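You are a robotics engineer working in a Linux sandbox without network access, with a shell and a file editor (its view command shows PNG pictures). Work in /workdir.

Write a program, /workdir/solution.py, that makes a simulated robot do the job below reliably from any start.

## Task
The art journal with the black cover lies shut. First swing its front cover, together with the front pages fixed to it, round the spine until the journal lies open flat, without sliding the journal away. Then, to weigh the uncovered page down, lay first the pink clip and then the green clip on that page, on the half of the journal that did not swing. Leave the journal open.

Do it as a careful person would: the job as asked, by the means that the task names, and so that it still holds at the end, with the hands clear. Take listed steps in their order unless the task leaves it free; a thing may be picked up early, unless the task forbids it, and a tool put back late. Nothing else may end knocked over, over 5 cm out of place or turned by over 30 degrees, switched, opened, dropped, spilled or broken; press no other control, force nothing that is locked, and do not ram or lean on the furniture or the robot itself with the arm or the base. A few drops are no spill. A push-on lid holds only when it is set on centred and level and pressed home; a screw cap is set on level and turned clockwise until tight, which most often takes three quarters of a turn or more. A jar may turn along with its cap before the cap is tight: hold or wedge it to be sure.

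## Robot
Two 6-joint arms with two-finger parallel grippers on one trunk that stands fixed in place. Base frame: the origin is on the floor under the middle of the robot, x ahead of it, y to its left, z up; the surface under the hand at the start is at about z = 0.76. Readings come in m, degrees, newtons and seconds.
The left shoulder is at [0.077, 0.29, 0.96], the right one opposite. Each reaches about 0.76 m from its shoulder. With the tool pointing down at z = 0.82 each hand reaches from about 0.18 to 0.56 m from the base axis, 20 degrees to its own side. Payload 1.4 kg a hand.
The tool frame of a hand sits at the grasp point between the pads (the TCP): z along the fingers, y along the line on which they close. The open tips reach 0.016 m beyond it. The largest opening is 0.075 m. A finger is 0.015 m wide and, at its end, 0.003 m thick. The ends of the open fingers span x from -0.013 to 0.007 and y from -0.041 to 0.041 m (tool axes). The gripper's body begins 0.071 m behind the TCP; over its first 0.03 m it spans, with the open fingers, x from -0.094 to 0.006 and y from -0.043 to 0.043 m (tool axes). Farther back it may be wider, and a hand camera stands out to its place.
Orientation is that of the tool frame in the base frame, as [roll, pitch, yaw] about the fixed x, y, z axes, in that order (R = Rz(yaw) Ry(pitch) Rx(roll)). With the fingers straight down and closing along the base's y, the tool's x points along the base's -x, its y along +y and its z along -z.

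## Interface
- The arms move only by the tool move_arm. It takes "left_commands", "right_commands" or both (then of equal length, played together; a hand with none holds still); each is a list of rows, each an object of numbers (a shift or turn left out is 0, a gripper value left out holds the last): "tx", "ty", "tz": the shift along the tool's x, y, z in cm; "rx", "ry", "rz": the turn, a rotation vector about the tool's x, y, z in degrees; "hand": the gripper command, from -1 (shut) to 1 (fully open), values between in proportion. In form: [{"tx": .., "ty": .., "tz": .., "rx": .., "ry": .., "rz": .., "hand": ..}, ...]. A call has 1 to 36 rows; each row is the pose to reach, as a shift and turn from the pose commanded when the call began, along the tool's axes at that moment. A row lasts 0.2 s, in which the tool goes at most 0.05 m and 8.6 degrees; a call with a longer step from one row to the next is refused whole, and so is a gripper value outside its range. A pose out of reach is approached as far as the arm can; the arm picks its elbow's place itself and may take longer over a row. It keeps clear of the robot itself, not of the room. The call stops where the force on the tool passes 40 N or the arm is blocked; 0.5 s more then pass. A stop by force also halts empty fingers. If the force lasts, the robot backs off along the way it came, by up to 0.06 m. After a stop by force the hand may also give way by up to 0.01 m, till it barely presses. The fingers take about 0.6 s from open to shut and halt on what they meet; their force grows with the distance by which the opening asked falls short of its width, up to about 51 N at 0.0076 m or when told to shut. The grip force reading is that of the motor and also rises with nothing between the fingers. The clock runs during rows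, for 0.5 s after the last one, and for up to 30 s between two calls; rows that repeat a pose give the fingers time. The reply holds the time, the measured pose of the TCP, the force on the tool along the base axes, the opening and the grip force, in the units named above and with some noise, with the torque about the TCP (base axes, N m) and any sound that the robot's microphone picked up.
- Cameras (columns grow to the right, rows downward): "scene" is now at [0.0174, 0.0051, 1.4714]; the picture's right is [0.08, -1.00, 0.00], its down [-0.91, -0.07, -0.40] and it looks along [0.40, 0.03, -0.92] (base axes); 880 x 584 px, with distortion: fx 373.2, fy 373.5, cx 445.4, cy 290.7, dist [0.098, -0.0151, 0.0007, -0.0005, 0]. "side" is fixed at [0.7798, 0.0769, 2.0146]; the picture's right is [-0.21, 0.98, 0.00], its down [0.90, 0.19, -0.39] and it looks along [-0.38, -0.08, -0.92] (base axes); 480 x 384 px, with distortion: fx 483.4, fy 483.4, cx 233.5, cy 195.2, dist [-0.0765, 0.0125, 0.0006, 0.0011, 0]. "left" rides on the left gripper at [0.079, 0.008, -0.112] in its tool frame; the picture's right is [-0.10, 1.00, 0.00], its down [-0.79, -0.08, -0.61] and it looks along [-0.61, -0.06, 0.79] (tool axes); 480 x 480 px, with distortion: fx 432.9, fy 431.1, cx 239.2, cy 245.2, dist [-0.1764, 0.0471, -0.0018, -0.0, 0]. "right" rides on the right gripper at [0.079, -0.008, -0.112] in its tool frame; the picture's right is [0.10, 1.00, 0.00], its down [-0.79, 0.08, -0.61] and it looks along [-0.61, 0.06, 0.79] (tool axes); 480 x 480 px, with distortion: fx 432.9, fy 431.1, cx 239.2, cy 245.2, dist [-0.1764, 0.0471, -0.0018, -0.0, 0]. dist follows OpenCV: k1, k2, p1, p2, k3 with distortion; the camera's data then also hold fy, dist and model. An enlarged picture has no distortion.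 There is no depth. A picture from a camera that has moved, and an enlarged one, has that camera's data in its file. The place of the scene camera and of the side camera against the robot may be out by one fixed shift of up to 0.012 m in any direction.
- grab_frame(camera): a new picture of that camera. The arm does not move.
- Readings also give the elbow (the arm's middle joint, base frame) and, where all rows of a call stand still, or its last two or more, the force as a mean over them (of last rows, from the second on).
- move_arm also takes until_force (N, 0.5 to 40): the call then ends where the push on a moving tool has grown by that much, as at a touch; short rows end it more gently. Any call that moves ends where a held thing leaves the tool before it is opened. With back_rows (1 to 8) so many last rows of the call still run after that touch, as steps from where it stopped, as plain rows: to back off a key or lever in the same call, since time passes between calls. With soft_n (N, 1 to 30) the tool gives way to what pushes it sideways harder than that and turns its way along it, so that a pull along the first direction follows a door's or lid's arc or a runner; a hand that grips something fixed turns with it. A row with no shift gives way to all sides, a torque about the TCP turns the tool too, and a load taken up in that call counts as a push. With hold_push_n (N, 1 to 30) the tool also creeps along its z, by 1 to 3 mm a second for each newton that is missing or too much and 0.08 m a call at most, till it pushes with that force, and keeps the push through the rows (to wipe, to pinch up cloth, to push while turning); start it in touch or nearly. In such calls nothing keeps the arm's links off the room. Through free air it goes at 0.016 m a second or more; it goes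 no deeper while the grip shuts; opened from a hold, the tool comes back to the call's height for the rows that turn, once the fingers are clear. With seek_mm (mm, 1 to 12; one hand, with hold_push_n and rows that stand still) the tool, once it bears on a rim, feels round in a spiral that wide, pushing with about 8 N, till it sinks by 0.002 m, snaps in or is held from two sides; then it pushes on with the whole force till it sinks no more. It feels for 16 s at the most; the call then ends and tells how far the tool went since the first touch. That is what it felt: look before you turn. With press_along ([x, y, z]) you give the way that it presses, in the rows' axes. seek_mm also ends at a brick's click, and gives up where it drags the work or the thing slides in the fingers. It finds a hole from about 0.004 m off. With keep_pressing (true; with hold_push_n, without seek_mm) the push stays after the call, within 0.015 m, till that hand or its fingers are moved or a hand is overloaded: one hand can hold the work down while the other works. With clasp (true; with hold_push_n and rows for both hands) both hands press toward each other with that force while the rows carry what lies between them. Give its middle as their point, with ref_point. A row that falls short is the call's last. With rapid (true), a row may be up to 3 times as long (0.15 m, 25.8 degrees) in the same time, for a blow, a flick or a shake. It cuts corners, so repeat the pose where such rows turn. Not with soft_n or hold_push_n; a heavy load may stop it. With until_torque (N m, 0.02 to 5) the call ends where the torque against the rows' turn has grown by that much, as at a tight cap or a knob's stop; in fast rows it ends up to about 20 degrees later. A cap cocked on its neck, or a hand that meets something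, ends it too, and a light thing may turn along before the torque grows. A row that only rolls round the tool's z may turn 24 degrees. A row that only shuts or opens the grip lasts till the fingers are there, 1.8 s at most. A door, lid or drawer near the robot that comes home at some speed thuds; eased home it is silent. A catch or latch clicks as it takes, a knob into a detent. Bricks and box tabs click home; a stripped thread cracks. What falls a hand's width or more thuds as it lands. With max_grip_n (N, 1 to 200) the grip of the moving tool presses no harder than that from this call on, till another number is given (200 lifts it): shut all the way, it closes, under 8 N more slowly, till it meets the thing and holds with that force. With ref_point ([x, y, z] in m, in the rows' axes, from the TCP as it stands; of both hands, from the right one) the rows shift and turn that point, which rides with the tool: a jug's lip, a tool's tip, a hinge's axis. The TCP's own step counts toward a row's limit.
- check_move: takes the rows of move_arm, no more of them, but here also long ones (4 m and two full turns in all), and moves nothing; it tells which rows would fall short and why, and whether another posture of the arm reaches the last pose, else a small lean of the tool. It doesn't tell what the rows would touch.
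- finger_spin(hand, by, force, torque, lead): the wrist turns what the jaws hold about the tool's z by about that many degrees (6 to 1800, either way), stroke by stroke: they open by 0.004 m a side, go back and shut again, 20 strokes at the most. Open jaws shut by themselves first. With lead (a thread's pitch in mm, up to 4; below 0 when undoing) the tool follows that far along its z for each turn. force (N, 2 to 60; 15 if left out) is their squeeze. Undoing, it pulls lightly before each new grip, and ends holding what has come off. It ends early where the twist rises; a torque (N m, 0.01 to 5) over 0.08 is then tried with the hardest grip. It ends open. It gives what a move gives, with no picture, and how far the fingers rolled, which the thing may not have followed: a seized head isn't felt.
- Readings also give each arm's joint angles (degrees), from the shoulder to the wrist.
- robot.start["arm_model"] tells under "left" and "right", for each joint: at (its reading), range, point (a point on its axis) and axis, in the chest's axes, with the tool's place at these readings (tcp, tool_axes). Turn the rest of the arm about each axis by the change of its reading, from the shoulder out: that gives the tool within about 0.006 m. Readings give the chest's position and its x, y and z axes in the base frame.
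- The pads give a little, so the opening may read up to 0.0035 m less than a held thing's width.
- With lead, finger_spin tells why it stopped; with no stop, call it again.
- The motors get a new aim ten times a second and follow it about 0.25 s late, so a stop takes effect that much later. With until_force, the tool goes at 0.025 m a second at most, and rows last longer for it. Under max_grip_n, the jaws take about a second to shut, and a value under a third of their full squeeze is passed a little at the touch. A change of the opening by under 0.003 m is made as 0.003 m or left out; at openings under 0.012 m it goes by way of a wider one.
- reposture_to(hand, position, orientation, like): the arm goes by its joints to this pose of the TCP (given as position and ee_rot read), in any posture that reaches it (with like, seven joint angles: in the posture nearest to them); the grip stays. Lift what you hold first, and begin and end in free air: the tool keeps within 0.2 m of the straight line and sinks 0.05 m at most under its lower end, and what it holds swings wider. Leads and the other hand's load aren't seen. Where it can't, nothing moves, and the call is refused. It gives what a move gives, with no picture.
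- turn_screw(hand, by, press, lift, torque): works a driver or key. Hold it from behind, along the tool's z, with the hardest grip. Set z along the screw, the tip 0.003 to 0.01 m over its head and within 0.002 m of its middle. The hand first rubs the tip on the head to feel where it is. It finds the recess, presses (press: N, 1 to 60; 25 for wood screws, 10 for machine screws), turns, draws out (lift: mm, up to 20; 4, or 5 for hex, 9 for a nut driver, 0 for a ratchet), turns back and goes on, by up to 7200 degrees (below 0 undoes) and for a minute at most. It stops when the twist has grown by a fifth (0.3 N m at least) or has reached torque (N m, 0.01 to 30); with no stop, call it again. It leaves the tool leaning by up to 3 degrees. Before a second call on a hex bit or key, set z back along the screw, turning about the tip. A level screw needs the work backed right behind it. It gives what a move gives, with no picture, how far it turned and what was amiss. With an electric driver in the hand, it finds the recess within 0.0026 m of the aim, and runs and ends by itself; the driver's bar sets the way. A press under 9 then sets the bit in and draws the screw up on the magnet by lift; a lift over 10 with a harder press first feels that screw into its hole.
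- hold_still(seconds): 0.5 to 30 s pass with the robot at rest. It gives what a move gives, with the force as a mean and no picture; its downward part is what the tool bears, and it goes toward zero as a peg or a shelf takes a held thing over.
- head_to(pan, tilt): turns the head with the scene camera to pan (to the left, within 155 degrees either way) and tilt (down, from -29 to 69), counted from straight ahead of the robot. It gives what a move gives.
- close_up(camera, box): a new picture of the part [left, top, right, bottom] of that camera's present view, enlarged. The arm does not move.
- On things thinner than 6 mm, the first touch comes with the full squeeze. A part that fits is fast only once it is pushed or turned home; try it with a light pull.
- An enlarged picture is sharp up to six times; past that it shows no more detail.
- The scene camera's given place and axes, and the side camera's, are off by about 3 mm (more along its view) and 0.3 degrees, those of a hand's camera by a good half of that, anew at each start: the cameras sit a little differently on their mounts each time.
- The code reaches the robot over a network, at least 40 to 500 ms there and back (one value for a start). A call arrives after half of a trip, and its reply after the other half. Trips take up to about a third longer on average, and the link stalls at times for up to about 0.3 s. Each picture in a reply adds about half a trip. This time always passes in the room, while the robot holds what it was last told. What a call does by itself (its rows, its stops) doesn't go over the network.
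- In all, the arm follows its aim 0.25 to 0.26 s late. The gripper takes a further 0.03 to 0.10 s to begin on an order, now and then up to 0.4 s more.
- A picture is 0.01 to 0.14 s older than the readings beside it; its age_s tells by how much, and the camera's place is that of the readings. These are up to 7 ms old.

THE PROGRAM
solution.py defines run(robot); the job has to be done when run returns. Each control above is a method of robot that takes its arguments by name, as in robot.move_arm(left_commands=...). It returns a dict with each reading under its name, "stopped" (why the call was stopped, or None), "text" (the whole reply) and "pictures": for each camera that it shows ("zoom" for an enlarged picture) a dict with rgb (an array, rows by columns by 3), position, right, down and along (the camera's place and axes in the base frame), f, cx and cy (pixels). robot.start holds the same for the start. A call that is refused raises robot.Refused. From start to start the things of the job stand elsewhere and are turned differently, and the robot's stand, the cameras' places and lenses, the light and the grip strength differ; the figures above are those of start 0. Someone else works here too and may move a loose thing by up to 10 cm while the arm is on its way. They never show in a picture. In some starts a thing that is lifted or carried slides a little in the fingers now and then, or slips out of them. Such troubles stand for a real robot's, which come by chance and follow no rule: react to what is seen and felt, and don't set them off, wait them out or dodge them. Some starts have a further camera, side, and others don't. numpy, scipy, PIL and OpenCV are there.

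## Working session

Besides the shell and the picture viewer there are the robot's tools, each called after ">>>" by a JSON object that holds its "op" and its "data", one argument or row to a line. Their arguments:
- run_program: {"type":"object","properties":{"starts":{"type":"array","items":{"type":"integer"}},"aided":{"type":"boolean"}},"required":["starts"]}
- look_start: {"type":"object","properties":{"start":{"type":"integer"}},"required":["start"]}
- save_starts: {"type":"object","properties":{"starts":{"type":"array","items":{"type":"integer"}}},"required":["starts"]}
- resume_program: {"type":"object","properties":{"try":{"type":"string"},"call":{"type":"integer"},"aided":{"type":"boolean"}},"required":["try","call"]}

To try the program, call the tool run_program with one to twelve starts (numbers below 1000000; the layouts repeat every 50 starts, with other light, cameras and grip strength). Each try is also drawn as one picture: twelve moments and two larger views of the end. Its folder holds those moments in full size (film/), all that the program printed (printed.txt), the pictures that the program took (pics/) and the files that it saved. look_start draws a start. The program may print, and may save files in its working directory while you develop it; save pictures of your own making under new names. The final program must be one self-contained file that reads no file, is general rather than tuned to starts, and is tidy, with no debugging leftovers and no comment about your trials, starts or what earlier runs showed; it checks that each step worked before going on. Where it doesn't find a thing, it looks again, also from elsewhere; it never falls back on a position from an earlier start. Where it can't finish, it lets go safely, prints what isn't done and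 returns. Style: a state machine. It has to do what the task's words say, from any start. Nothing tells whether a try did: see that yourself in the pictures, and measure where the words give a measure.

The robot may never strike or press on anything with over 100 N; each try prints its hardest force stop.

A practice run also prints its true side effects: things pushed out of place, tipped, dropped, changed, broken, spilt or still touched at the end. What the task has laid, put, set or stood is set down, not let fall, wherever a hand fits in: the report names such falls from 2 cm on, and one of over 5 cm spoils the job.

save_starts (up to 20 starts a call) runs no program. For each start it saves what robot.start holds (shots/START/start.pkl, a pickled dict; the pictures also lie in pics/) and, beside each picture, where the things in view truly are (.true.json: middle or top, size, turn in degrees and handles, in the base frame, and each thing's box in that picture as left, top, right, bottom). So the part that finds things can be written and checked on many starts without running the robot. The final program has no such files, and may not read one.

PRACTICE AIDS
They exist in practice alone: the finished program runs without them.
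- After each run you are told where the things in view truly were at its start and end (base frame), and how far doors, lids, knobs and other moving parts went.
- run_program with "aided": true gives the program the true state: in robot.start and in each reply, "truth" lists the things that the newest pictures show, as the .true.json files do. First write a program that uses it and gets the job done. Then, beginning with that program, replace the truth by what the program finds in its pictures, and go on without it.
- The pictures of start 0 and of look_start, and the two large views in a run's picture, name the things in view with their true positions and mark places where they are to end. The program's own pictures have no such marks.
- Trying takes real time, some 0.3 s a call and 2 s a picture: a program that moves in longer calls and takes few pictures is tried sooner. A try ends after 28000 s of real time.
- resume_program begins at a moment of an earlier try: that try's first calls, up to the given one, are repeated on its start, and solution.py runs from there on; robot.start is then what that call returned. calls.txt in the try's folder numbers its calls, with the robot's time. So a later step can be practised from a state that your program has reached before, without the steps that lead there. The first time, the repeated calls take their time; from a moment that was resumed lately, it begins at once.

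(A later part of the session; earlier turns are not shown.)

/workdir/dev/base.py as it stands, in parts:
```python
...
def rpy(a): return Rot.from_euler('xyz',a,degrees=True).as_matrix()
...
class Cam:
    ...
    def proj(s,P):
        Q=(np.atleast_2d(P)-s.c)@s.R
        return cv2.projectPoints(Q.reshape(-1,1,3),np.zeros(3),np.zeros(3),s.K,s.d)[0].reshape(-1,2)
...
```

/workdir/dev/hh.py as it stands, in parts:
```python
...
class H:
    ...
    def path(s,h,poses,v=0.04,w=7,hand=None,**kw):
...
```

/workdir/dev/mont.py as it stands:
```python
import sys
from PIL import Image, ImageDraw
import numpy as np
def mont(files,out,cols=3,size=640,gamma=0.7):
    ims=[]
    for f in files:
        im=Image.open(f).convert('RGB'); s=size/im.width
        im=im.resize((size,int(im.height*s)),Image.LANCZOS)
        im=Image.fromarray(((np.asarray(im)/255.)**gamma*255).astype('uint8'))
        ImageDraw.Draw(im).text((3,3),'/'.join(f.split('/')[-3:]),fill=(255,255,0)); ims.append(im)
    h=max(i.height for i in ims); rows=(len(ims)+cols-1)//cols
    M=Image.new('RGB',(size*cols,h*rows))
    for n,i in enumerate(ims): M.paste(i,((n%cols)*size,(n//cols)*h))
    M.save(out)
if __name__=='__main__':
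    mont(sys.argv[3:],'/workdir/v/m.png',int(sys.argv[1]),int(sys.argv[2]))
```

>>> {"op": "run_program", "data": {
  "starts": [0,1],
  "aided": true
}}

```text
start 0: the program ran to its end; ended at 40 s after 36 calls; force stops 0; side effects: none; picture: runs/005_start0/film.png
truly, at the start (base frame, m): journal front pages middle [0.508, 0.035, 0.777], turned to -0.0 degrees (shut 0.0, open 183.0); pink clip middle [0.316, -0.235, 0.768], turned 152.0 degrees; art journal middle [0.51, 0.033, 0.767], turned -134.0 degrees; green clip middle [0.298, -0.018, 0.768], turned -119.0 degrees; pink clip jaw middle [0.313, -0.234, 0.778], turned to -0.0 degrees (shut 0.0, open 34.0); green clip jaw middle [0.296, -0.02, 0.778], turned to -0.0 degrees (shut 0.0, open 34.0); pen cap middle [0.401, -0.28, 0.769], turned -175.0 degrees; ballpoint pen middle [0.469, -0.272, 0.768], turned -175.0 degrees; written journal page middle [0.509, 0.036, 0.773], turned to -0.0 degrees (shut 0.0, open 181.0); blank journal page middle [0.509, 0.036, 0.773], turned to -0.0 degrees (shut 0.0, open 181.0); paint towel middle [0.439, -0.409, 0.774], its own corners [[0.47, -0.301, 0.766], [0.459, -0.304, 0.772], [0.449, -0.296, 0.776], [0.474, -0.307, 0.783]], 27% lying open; kraft art board middle [0.231, -0.45, 0.761], turned -42.0 degrees
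truly, at the end (base frame, m): journal front pages middle [0.508, 0.035, 0.777], turned to -0.0 degrees (shut 0.0, open 183.0); pink clip middle [0.316, -0.235, 0.768], turned 152.0 degrees; art journal middle [0.51, 0.033, 0.767], turned -134.0 degrees; green clip middle [0.298, -0.018, 0.768], turned -119.0 degrees; written journal page middle [0.509, 0.036, 0.773], turned to -0.0 degrees (shut 0.0, open 181.0); blank journal page middle [0.509, 0.036, 0.773], turned to -0.0 degrees (shut 0.0, open 181.0); green clip jaw middle [0.296, -0.02, 0.778], turned to -0.0 degrees (shut 0.0, open 34.0); kraft art board middle [0.231, -0.45, 0.761], turned -42.0 degrees; paint towel middle [0.439, -0.409, 0.774], its own corners [[0.47, -0.301, 0.766], [0.459, -0.304, 0.772], [0.449, -0.296, 0.776], [0.474, -0.307, 0.783]], 27% lying open; pen cap middle [0.401, -0.28, 0.769], turned -175.0 degrees; pink clip jaw middle [0.313, -0.234, 0.778], turned to -0.0 degrees (shut 0.0, open 34.0); ballpoint pen middle [0.469, -0.272, 0.768], turned -175.0 degrees; heat tool switch middle [0.396, -0.662, 0.812], slid to 0.0 (shut 0.0, open 0.012); wooden stamp middle [0.131, -0.583, 0.773], turned -138.0 degrees; heat tool middle [0.371, -0.654, 0.784], turned 163.0 degrees; wooden stamp middle [0.184, -0.636, 0.773], turned -131.0 degrees
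truly, parts that move: journal front pages turns from 0 (shut) to 183 (open) degrees: -0 at the start, -0 to -0 on the way, -0 at the end; pink clip jaw turns from 0 (shut) to 34 (open) degrees: -0 at the start, -0 to -0 on the way, -0 at the end; green clip jaw turns from 0 (shut) to 34 (open) degrees: -0 at the start, -0 to -0 on the way, -0 at the end; written journal page turns from 0 (shut) to 181 (open) degrees: -0 at the start, -0 to -0 on the way, -0 at the end; blank journal page turns from 0 (shut) to 181 (open) degrees: -0 at the start, -0 to -0 on the way, -0 at the end; stamp case lid turns from 0 (shut) to 175 (open) degrees: -0 at the start, -0 to -0 on the way, -0 at the end; heat tool switch slides from 0 (shut) to 12 (open) mm: 0 at the start, 0 to 0 on the way, 0 at the end
573 -0.0726  0.9718] err [0.6 1.3 0.6] deg [ 0.1 -0.  -0.3] F [1.3, 1.3, 0.8] w 0.0749 [33.0, 13.3, 0.0, 98.8, 38.3, 84.1, -100.0] None []
    journal front pages -0.0 [0.556, 0.084, 0.774]    written journal page -0.0 [0.556, 0.084, 0.774]    blank journal page -0.0 [0.556, 0.084, 0.774]
right t 23.0 p [ 0.4098 -0.1332  0.9303] err [ 1.4 -1.6 -2.2] deg [-0.4  0.4 -0.3] F [4.1, 3.3, 0.7] w 0.0749 [25.5, -7.6, 0.0, 143.2, -3.4, 75.5, -102.8] None []
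    journal front pages -0.0 [0.556, 0.084, 0.774]    written journal page -0.0 [0.556, 0.084, 0.774]    blank journal page -0.0 [0.556, 0.084, 0.774]
skip 35 10 0
right t 26.5 p [ 0.4411 -0.0341  0.898 ] err [0.2 0.5 2.7] deg [-0.1 -0.6  0.4] F [-8.6, -6.3, -2.1] w 0.0749 [35.4, 46.7, 0.0, 56.7, 66.3, 88.7, -9.9] None []
    journal front pages -0.0 [0.556, 0.084, 0.774]    written journal page -0.0 [0.556, 0.084, 0.774]    blank journal page -0.0 [0.556, 0.084, 0.774]
    journal front pages -0.0 [0.556, 0.084, 0.774]    written journal page -0.0 [0.556, 0.084, 0.774]    blank journal page -0.0 [0.556, 0.084, 0.774]
right t 29.4 p [ 0.301  -0.3985  0.9963] err [ 1.5  2.7 -3.7] deg [ 0.   0.3 -0.2] F [0.1, 0.4, -3.0] w 0.0749 [-22.3, 7.3, 0.0, 93.1, 79.8, 90.1, 0.8] None []
skip -30 10 0
left t 32.0 p [0.3919 0.1032 0.9624] err [-1.9  1.8 -0.9] deg [-0.2  0.2  0.4] F [-5.5, 3.8, -3.4] w 0.0749 [30.6, 11.7, 0.0, 96.6, 46.9, 90.1, 1.0] None []
    journal front pages -0.0 [0.556, 0.084, 0.774]    written journal page -0.0 [0.556, 0.084, 0.774]    blank journal page -0.0 [0.556, 0.084, 0.774]
left t 33.2 p [0.4143 0.1291 0.9366] err [-0.  -0.4 -1.4] deg [0.5 0.5 0.4] F [7.3, -2.8, 1.2] w 0.0749 [23.5, 11.2, 0.0, 104.0, 37.1, 79.9, -18.5] None []
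    journal front pages -0.0 [0.556, 0.084, 0.774]    written journal page -0.0 [0.556, 0.084, 0.774]    blank journal page -0.0 [0.556, 0.084, 0.774]
left t 35.6 p [0.4431 0.1512 0.96  ] err [ 2.5 -1.4 -1.1] deg [-0.1  0.2  0.4] F [3.1, -2.0, 1.1] w 0.0749 [22.8, 7.4, 0.0, 105.8, 38.8, 79.2, -79.1] None []
    journal front pages -0.0 [0.556, 0.084, 0.774]    written journal page -0.0 [0.556, 0.084, 0.774]    blank journal page -0.0 [0.556, 0.084, 0.774]
left t 39.9 p [0.3915 0.1029 0.9589] err [ 0.2 -0.4 -2.2] deg [ 0.5  0.2 -0.5] F [2.4, -1.0, -0.7] w 0.0749 [21.8, 7.8, 0.0, 105.4, 39.4, 78.7, 39.0] None []
    journal front pages -0.0 [0.556, 0.084, 0.774]    written journal page -0.0 [0.556, 0.084, 0.774]    blank journal page -0.0 [0.556, 0.084, 0.774]
skip -30 10 0

start 1: the program ran to its end; ended at 51 s after 32 calls; force stops 0; side effects: none; picture: runs/005_start1/film.png
truly, at the start (base frame, m): journal front pages middle [0.602, 0.009, 0.777], turned to -0.0 degrees (shut 0.0, open 183.0); pink clip middle [0.532, -0.152, 0.768], turned -160.0 degrees; art journal middle [0.604, 0.006, 0.767], turned -135.0 degrees; green clip middle [0.438, -0.199, 0.768], turned -26.0 degrees; green clip jaw middle [0.441, -0.201, 0.778], turned to -0.0 degrees (shut 0.0, open 34.0); pink clip jaw middle [0.53, -0.153, 0.778], turned to -0.0 degrees (shut 0.0, open 34.0); pen cap middle [0.507, -0.315, 0.769], turned -175.0 degrees; written journal page middle [0.603, 0.01, 0.773], turned to -0.0 degrees (shut 0.0, open 181.0); ballpoint pen middle [0.575, -0.308, 0.768], turned -175.0 degrees; blank journal page middle [0.603, 0.01, 0.773], turned to -0.0 degrees (shut 0.0, open 181.0); kraft art board middle [0.337, -0.486, 0.761], turned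 -42.0 degrees
truly, at the end (base frame, m): journal front pages middle [0.602, 0.009, 0.777], turned to -0.0 degrees (shut 0.0, open 183.0); pink clip middle [0.532, -0.152, 0.768], turned -160.0 degrees; art journal middle [0.604, 0.006, 0.767], turned -135.0 degrees; green clip middle [0.438, -0.199, 0.768], turned -26.0 degrees; written journal page middle [0.603, 0.01, 0.773], turned to -0.0 degrees (shut 0.0, open 181.0); blank journal page middle [0.603, 0.01, 0.773], turned to -0.0 degrees (shut 0.0, open 181.0); kraft art board middle [0.337, -0.486, 0.761], turned -42.0 degrees; pink clip jaw middle [0.53, -0.153, 0.778], turned to -0.0 degrees (shut 0.0, open 34.0); pen cap middle [0.507, -0.315, 0.769], turned -175.0 degrees; wooden stamp middle [0.237, -0.619, 0.773], turned -138.0 degrees; green clip jaw middle [0.441, -0.201, 0.778], turned to -0.0 degrees (shut 0.0, open 34.0); paint towel middle [0.545, -0.445, 0.774], its own corners [[0.576, -0.337, 0.766], [0.565, -0.339, 0.772], [0.555, -0.332, 0.776], [0.58, -0.342, 0.783]], 27% lying open; wooden stamp middle [0.29, -0.672, 0.773], turned -131.0 degrees; ballpoint pen middle [0.575, -0.308, 0.768], turned -175.0 degrees; wooden stamp middle [0.223, -0.704, 0.773], turned -129.0 degrees; heat tool middle [0.477, -0.689, 0.784], turned 163.0 degrees
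truly, parts that move: journal front pages turns from 0 (shut) to 183 (open) degrees: -0 at the start, -0 to -0 on the way, -0 at the end; green clip jaw turns from 0 (shut) to 34 (open) degrees: -0 at the start, -0 to -0 on the way, -0 at the end; pink clip jaw turns from 0 (shut) to 34 (open) degrees: -0 at the start, -0 to -0 on the way, -0 at the end; written journal page turns from 0 (shut) to 181 (open) degrees: -0 at the start, -0 to -0 on the way, -0 at the end; blank journal page turns from 0 (shut) to 181 (open) degrees: -0 at the start, -0 to -0 on the way, -0 at the end
 p [ 0.5239 -0.1092  0.9604] err [-0.2 -0.1  3.5] deg [ 0.5 -0.1 -0.2] F [3.5, -1.1, 1.7] w 0.0749 [23.2, 29.4, 0.0, 75.6, 46.5, 79.1, -63.7] None []
    journal front pages -0.0 [0.65, 0.057, 0.774]    written journal page -0.0 [0.65, 0.057, 0.774]    blank journal page -0.0 [0.65, 0.057, 0.774]
right t 28.6 p [ 0.5504 -0.1001  0.9713] err [ 0.5 -0.1  0.1] deg [ 0.   0.1 -0.3] F [-1.4, 0.1, 0.4] w 0.0749 [23.3, 29.4, 0.0, 76.5, 46.0, 79.5, -108.6] None []
    journal front pages -0.0 [0.65, 0.057, 0.774]    written journal page -0.0 [0.65, 0.057, 0.774]    blank journal page -0.0 [0.65, 0.057, 0.774]
right t 30.7 p [ 0.5035 -0.1573  0.929 ] err [ 2.   0.5 -3.5] deg [-0.4  0.7 -0.3] F [6.9, 1.9, -0.5] w 0.0749 [14.8, 10.0, 0.0, 124.7, 0.2, 67.7, -110.5] None []
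    journal front pages -0.0 [0.65, 0.057, 0.774]    written journal page -0.0 [0.65, 0.057, 0.774]    blank journal page -0.0 [0.65, 0.057, 0.774]
skip 35 10 0
skip 45 10 0
    journal front pages -0.0 [0.65, 0.057, 0.774]    written journal page -0.0 [0.65, 0.057, 0.774]    blank journal page -0.0 [0.65, 0.057, 0.774]
right t 37.3 p [ 0.2998 -0.4007  0.9988] err [ 0.3  0.5 -1.2] deg [-0.4 -0.1  0.6] F [-4.9, 3.9, -3.0] w 0.0749 [-22.5, 6.8, 0.0, 93.0, 79.9, 90.3, -0.2] None []
skip -30 10 0
left t 40.2 p [0.487  0.0782 0.9648] err [0.  2.9 1.5] deg [-0.2  0.1  0.3] F [-8.6, 3.6, -3.3] w 0.0749 [27.2, 34.2, 0.0, 64.4, 56.4, 88.7, -2.1] None []
    journal front pages -0.0 [0.65, 0.057, 0.774]    written journal page -0.0 [0.65, 0.057, 0.774]    blank journal page -0.0 [0.65, 0.057, 0.774]
left t 42.2 p [0.5081 0.1039 0.9305] err [ 0.6  0.6 -7.5] deg [0.7 1.  0.3] F [5.6, -2.7, 2.7] w 0.0749 [21.7, 33.6, 0.0, 73.9, 45.8, 78.9, -20.4] None []
    journal front pages -0.0 [0.65, 0.057, 0.774]    written journal page -0.0 [0.65, 0.057, 0.774]    blank journal page -0.0 [0.65, 0.057, 0.774]
left t 45.7 p [0.5333 0.1263 0.9551] err [-0.4 -0.1 -6. ] deg [0.3 0.7 0.2] F [-1.7, -0.5, -1.6] w 0.0749 [21.3, 28.6, 0.0, 78.5, 45.7, 78.5, -80.6] None []
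    journal front pages -0.0 [0.65, 0.057, 0.774]    written journal page -0.0 [0.65, 0.057, 0.774]    blank journal page -0.0 [0.65, 0.057, 0.774]
left t 50.8 p [0.4841 0.0762 0.9554] err [-0.4 -0.9 -5.7] deg [ 0.5  0.7 -0.5] F [7.4, -3.1, 0.4] w 0.0749 [20.5, 29.6, 0.0, 77.1, 46.6, 78.0, 37.9] None []
    journal front pages -0.0 [0.65, 0.057, 0.774]    written journal page -0.0 [0.65, 0.057, 0.774]    blank journal page -0.0 [0.65, 0.057, 0.774]
skip -30 10 0
```

```bash
cd /workdir; python3 dev/mont.py 4 440 $(ls runs/005_start0/pics/*.png | grep -v 000_); ls runs/005_start0
```

```text
calls.txt
film
film.png
log.pkl
pics
printed.txt
solution.py
```

View /workdir/v/m.png

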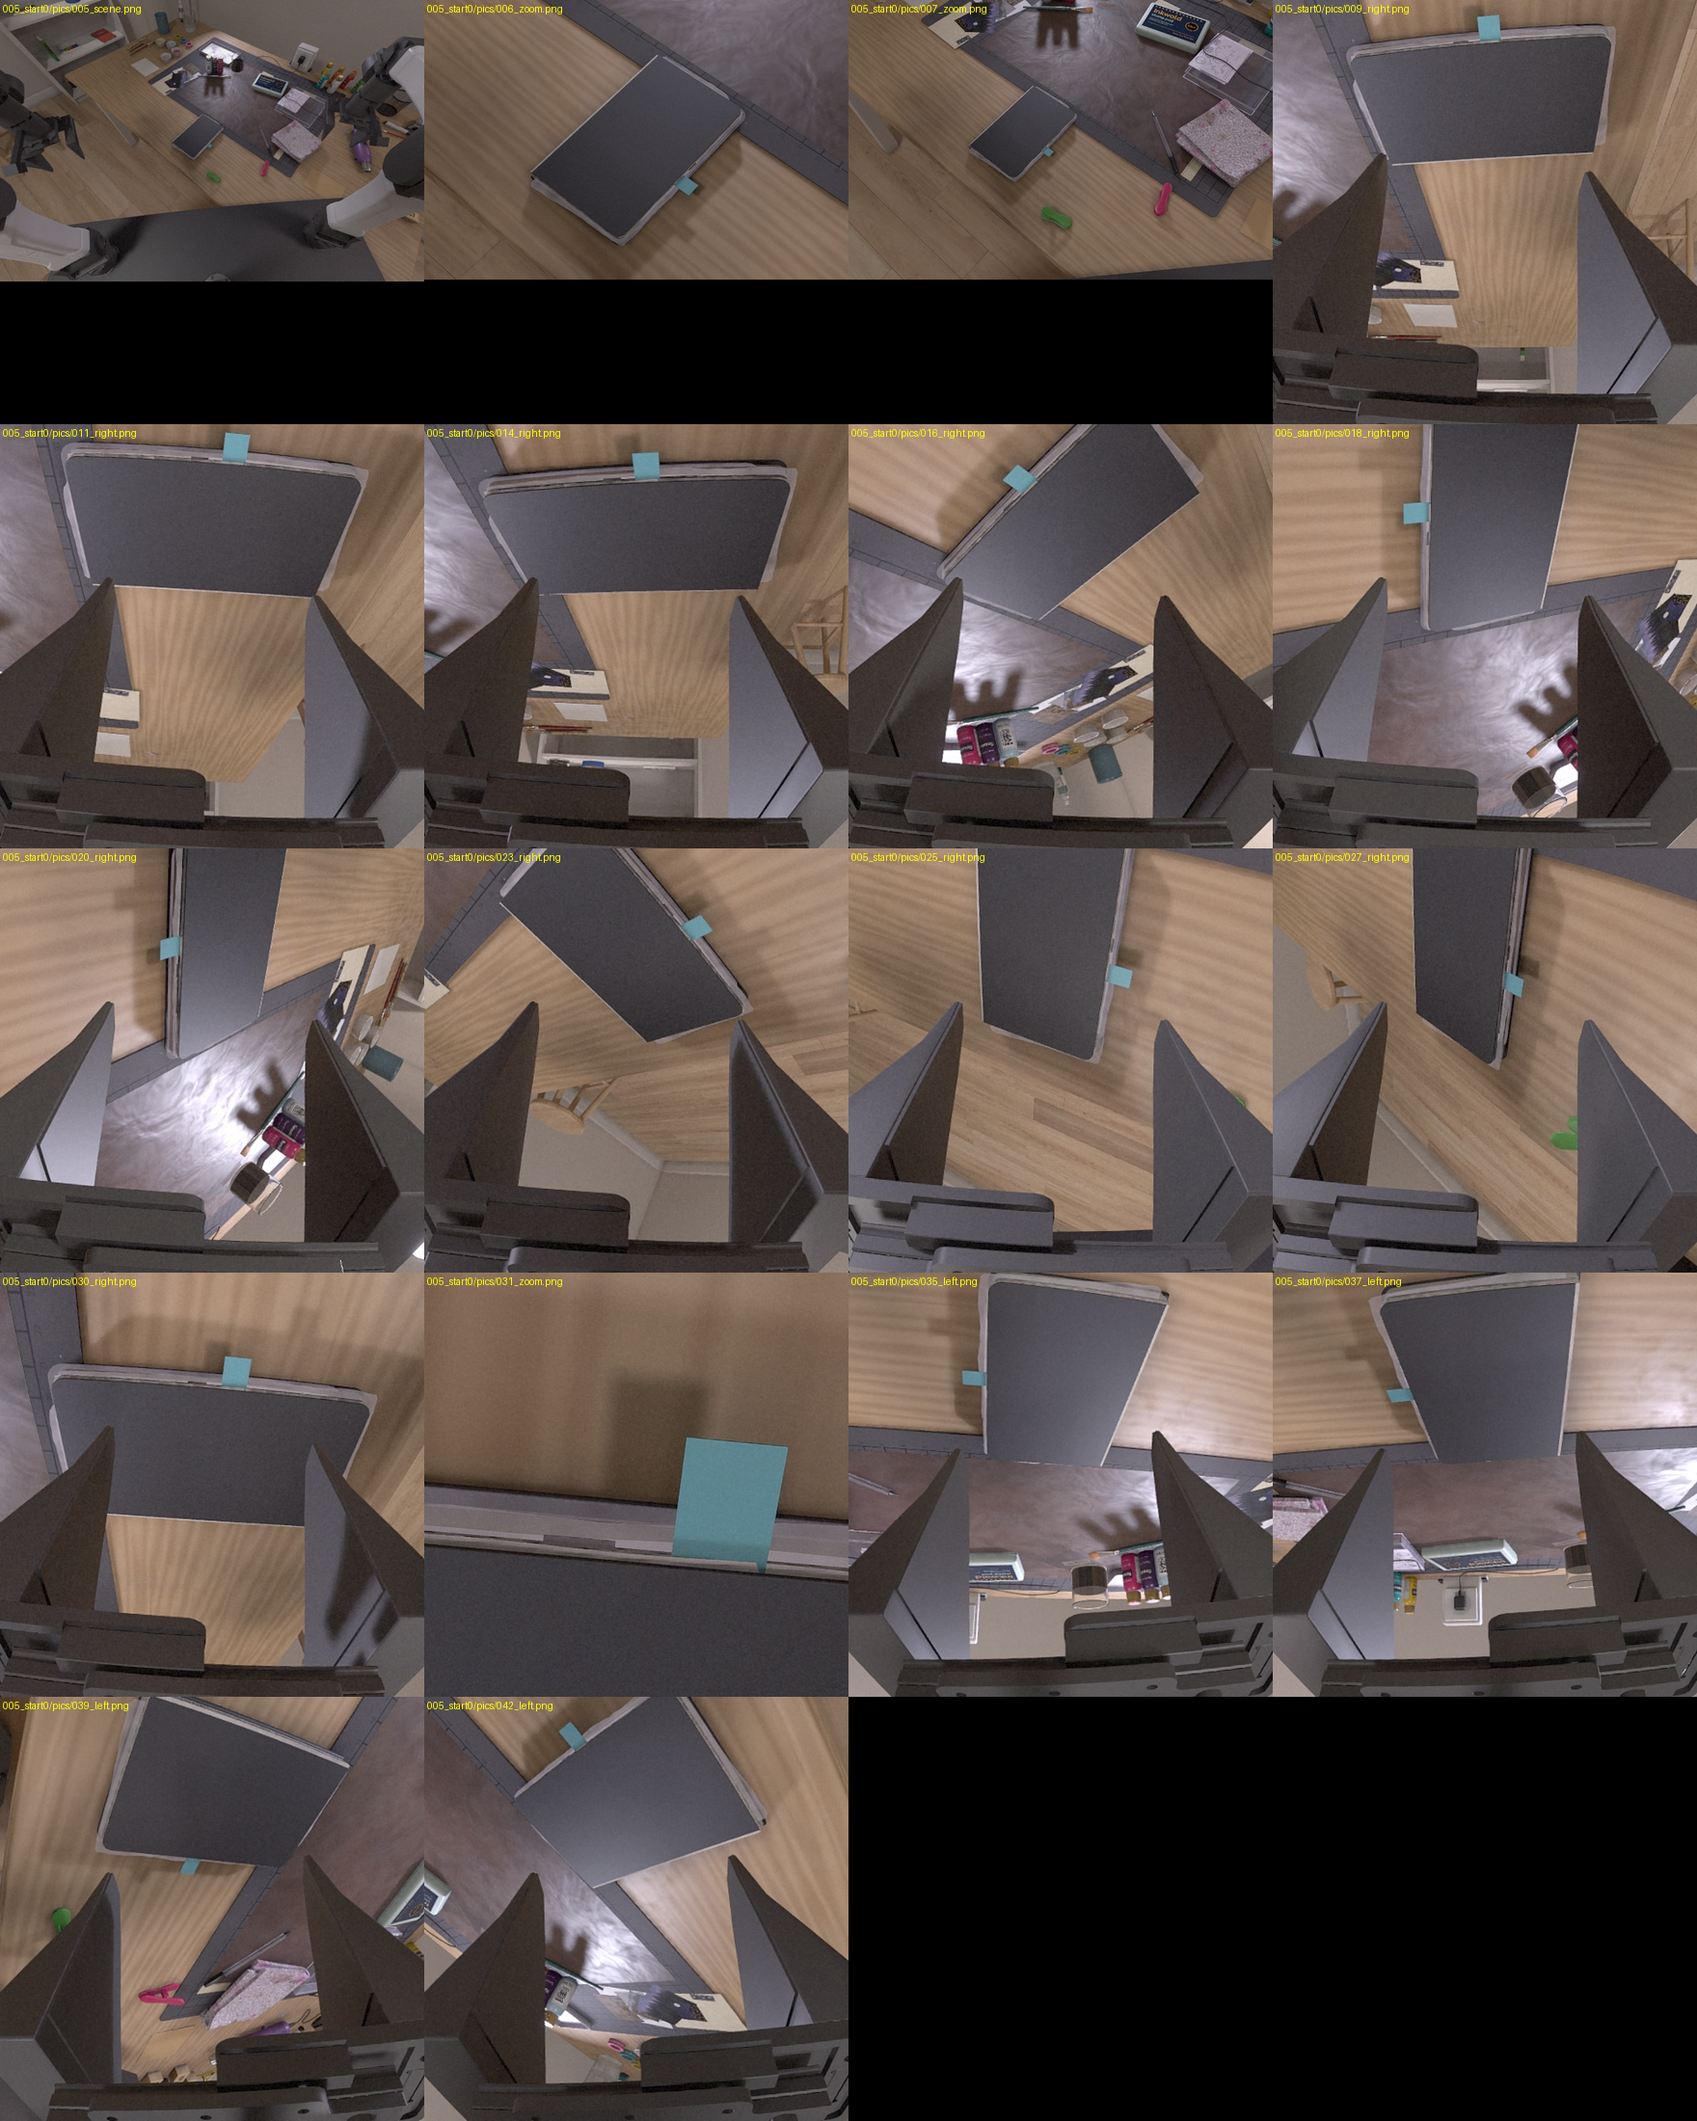

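```bash
cd /workdir; cat > dev/t2.py <<'E'
import sys; sys.path[:0]=['/workdir','/workdir/dev']
from base import *
from PIL import Image
Z=np.array([0,0,1.])
outs=[]
for st in (0,1):
    L=pickle.load(open(f'/workdir/runs/005_start{st}/log.pkl','rb'))
    T={t['name']:t for t in L[0]['truth']}
    c=np.array(T['journal front pages']['pivot']); a=np.radians(T['art journal']['yaw'])
    u=np.array([np.cos(a),np.sin(a),0]); v=np.cross(Z,u)
    C=Cam(L[2]['pictures']['zoom']); print(C.K,C.rgb.shape, L[2].keys())
    s=0.00025
    uu,vv=np.meshgrid(np.arange(-0.03,0.18,s),np.arange(-0.14,0.14,s))
    P=c+uu[...,None]*u+vv[...,None]*v; P[...,2]=0.779
    px=C.proj(P.reshape(-1,3)).reshape(*uu.shape,2).astype('float32')
    im=cv2.remap(C.rgb,px[...,0],px[...,1],cv2.INTER_CUBIC)
    im=((im/255.)**0.6*255).astype('uint8')
    for k in np.arange(-0.02,0.18,0.01): cv2.line(im,(int((k+0.03)/s+.5),0),(int((k+0.03)/s+.5),20 if abs(k)>1e-6 else 60),(255,255,0))
    for k in np.arange(-0.13,0.14,0.01): cv2.line(im,(0,int((k+0.14)/s+.5)),(20 if abs(k)>1e-6 else 60,int((k+0.14)/s+.5)),(255,255,0))
    outs.append(im)
Image.fromarray(np.hstack(outs)).save('/workdir/v/m.png')
E
python3 dev/t2.py
```

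```text
[[1.5553e+03 0.0000e+00 5.8940e+02]
 [0.0000e+00 1.5553e+03 3.3880e+02]
 [0.0000e+00 0.0000e+00 1.0000e+00]] (580, 880, 3) dict_keys(['stopped', 'text', '4.17 times; it has an f, cx and cy of its own', 'truth', 'pictures'])
[[1.3501e+03 0.0000e+00 5.3450e+02]
 [0.0000e+00 1.3501e+03 4.4740e+02]
 [0.0000e+00 0.0000e+00 1.0000e+00]] (580, 880, 3) dict_keys(['stopped', 'text', '4.18 times; it has an f, cx and cy of its own', 'truth', 'pictures'])
```

View /workdir/v/m.png

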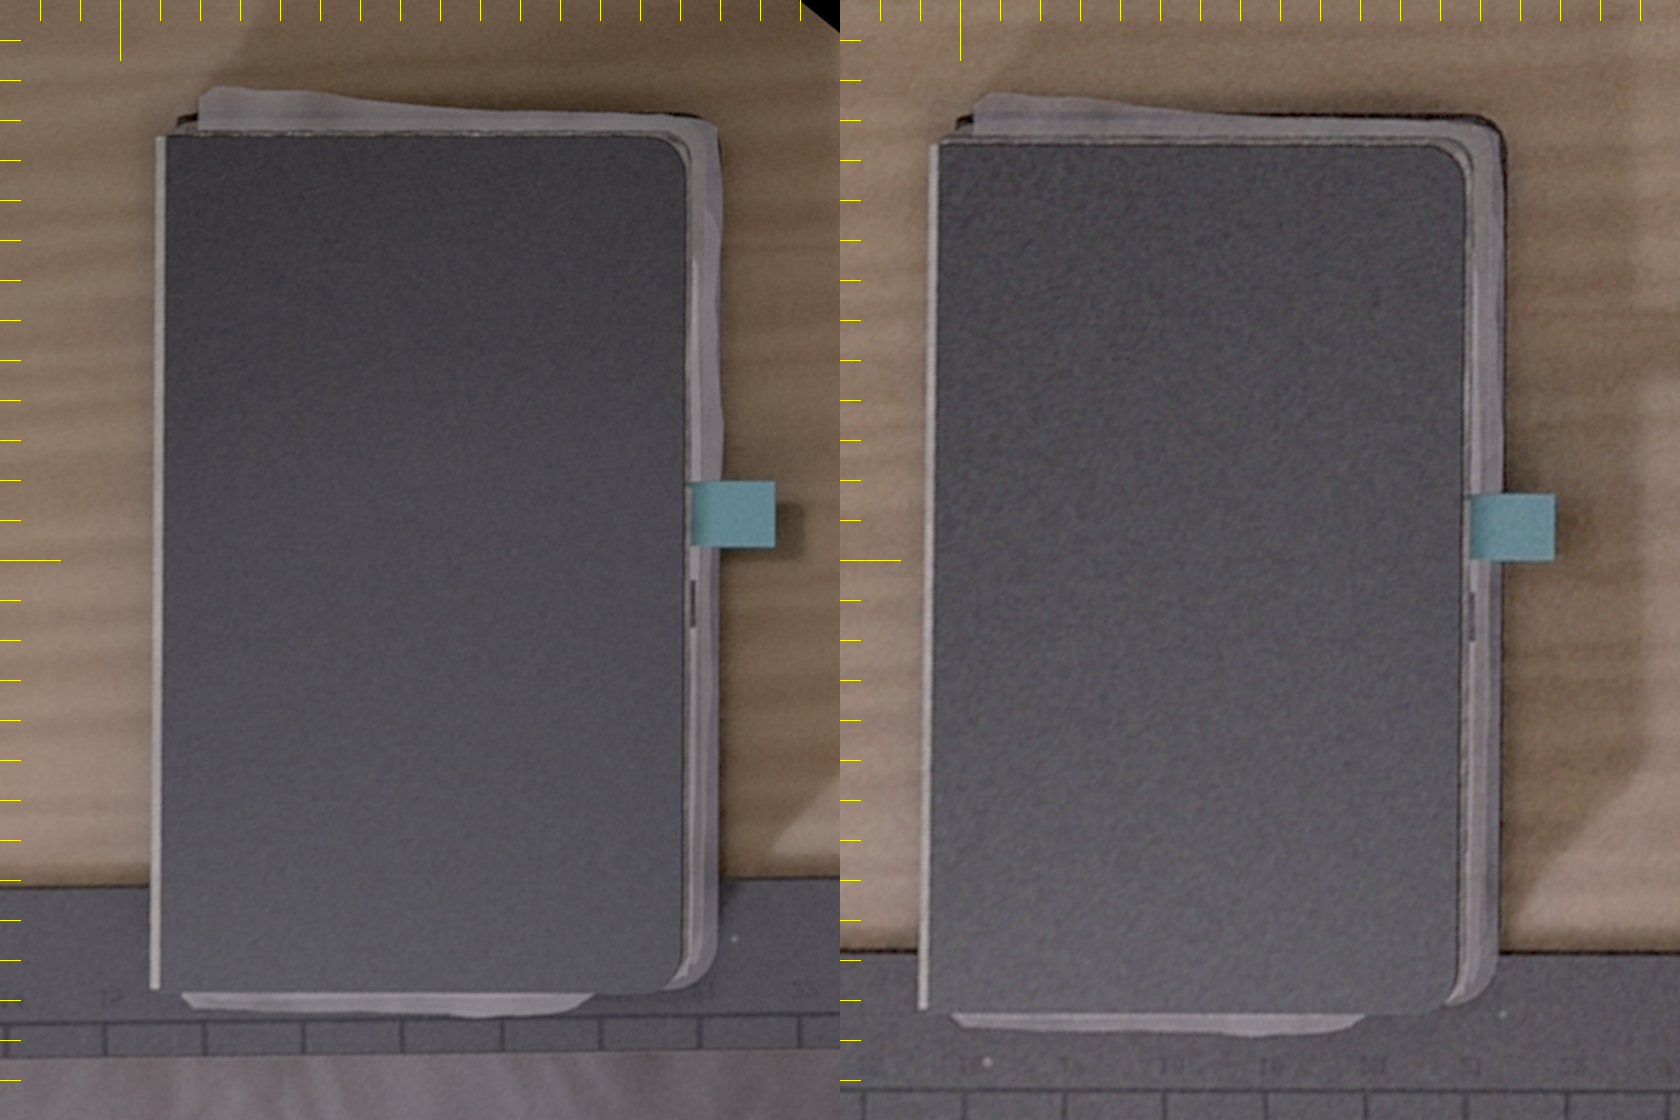

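```bash
cd /workdir; cat > dev/t3.py <<'E'
import sys; sys.path[:0]=['/workdir','/workdir/dev']
from base import *
from PIL import Image
outs=[]
for st,side in ((0,'right'),(1,'right'),(4,'left'),(20,'left')):
    s=pickle.load(open(f'/workdir/shots/{st}/start.pkl','rb'))
    C=Cam(s['pictures'][side]); p=np.array(s[side+'_position']); R=rpy(s[side+'_ee_rot'])
    print(np.round(R.T@(C.c-p),4),np.round(R.T@C.R,3).T.tolist(),C.K[[0,0,1],[0,2,2]])
    im=((C.rgb/255.)**0.6*255).astype('uint8'); im=cv2.resize(im,None,fx=2,fy=2,interpolation=cv2.INTER_CUBIC)
    def line(a,b,col):
        P=np.linspace(a,b,10)@R.T+p; q=(C.proj(P)*2+0.5).astype(np.int32); cv2.polylines(im,[q],False,col,1)
    for sg in(-1,1):
        y=sg*0.0375
        line([-0.013,y,0.016],[0.007,y,0.016],(255,0,0)); line([-0.013,y+sg*.003,0.016],[0.007,y+sg*.003,0.016],(255,0,0))
        line([0,y,0.016],[0,y,-0.071],(0,255,0))
        for zz in(0,-0.02,-0.04,-0.06,-0.071): line([0,y,zz],[0,y+sg*0.03,zz],(0,255,255)); line([0,y,zz],[-0.03,y,zz],(255,255,0))
    line([0.006,-0.043,-0.071],[0.006,0.043,-0.071],(255,0,255)); line([-0.094,-0.043,-0.071],[-0.094,0.043,-0.071],(255,0,255))
    outs.append(im)
Image.fromarray(np.vstack([np.hstack(outs[:2]),np.hstack(outs[2:])])).resize((1600,1600)).save('/workdir/v/m.png')
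E
python3 dev/t3.py
```

```text
[ 0.0802 -0.0073 -0.1119] [[0.096, 0.995, 0.003], [-0.788, 0.078, -0.611], [-0.608, 0.057, 0.792]] [432.9 239.2 245.2]
[ 0.0792 -0.0088 -0.112 ] [[0.099, 0.995, -0.001], [-0.788, 0.078, -0.611], [-0.608, 0.061, 0.791]] [432.9 239.2 245.2]
[ 0.0785  0.0079 -0.1116] [[-0.098, 0.995, 0.0], [-0.788, -0.077, -0.611], [-0.608, -0.06, 0.791]] [432.9 239.2 245.2]
[ 0.079   0.0083 -0.1122] [[-0.098, 0.995, 0.0], [-0.787, -0.078, -0.612], [-0.609, -0.06, 0.791]] [432.9 239.2 245.2]
```

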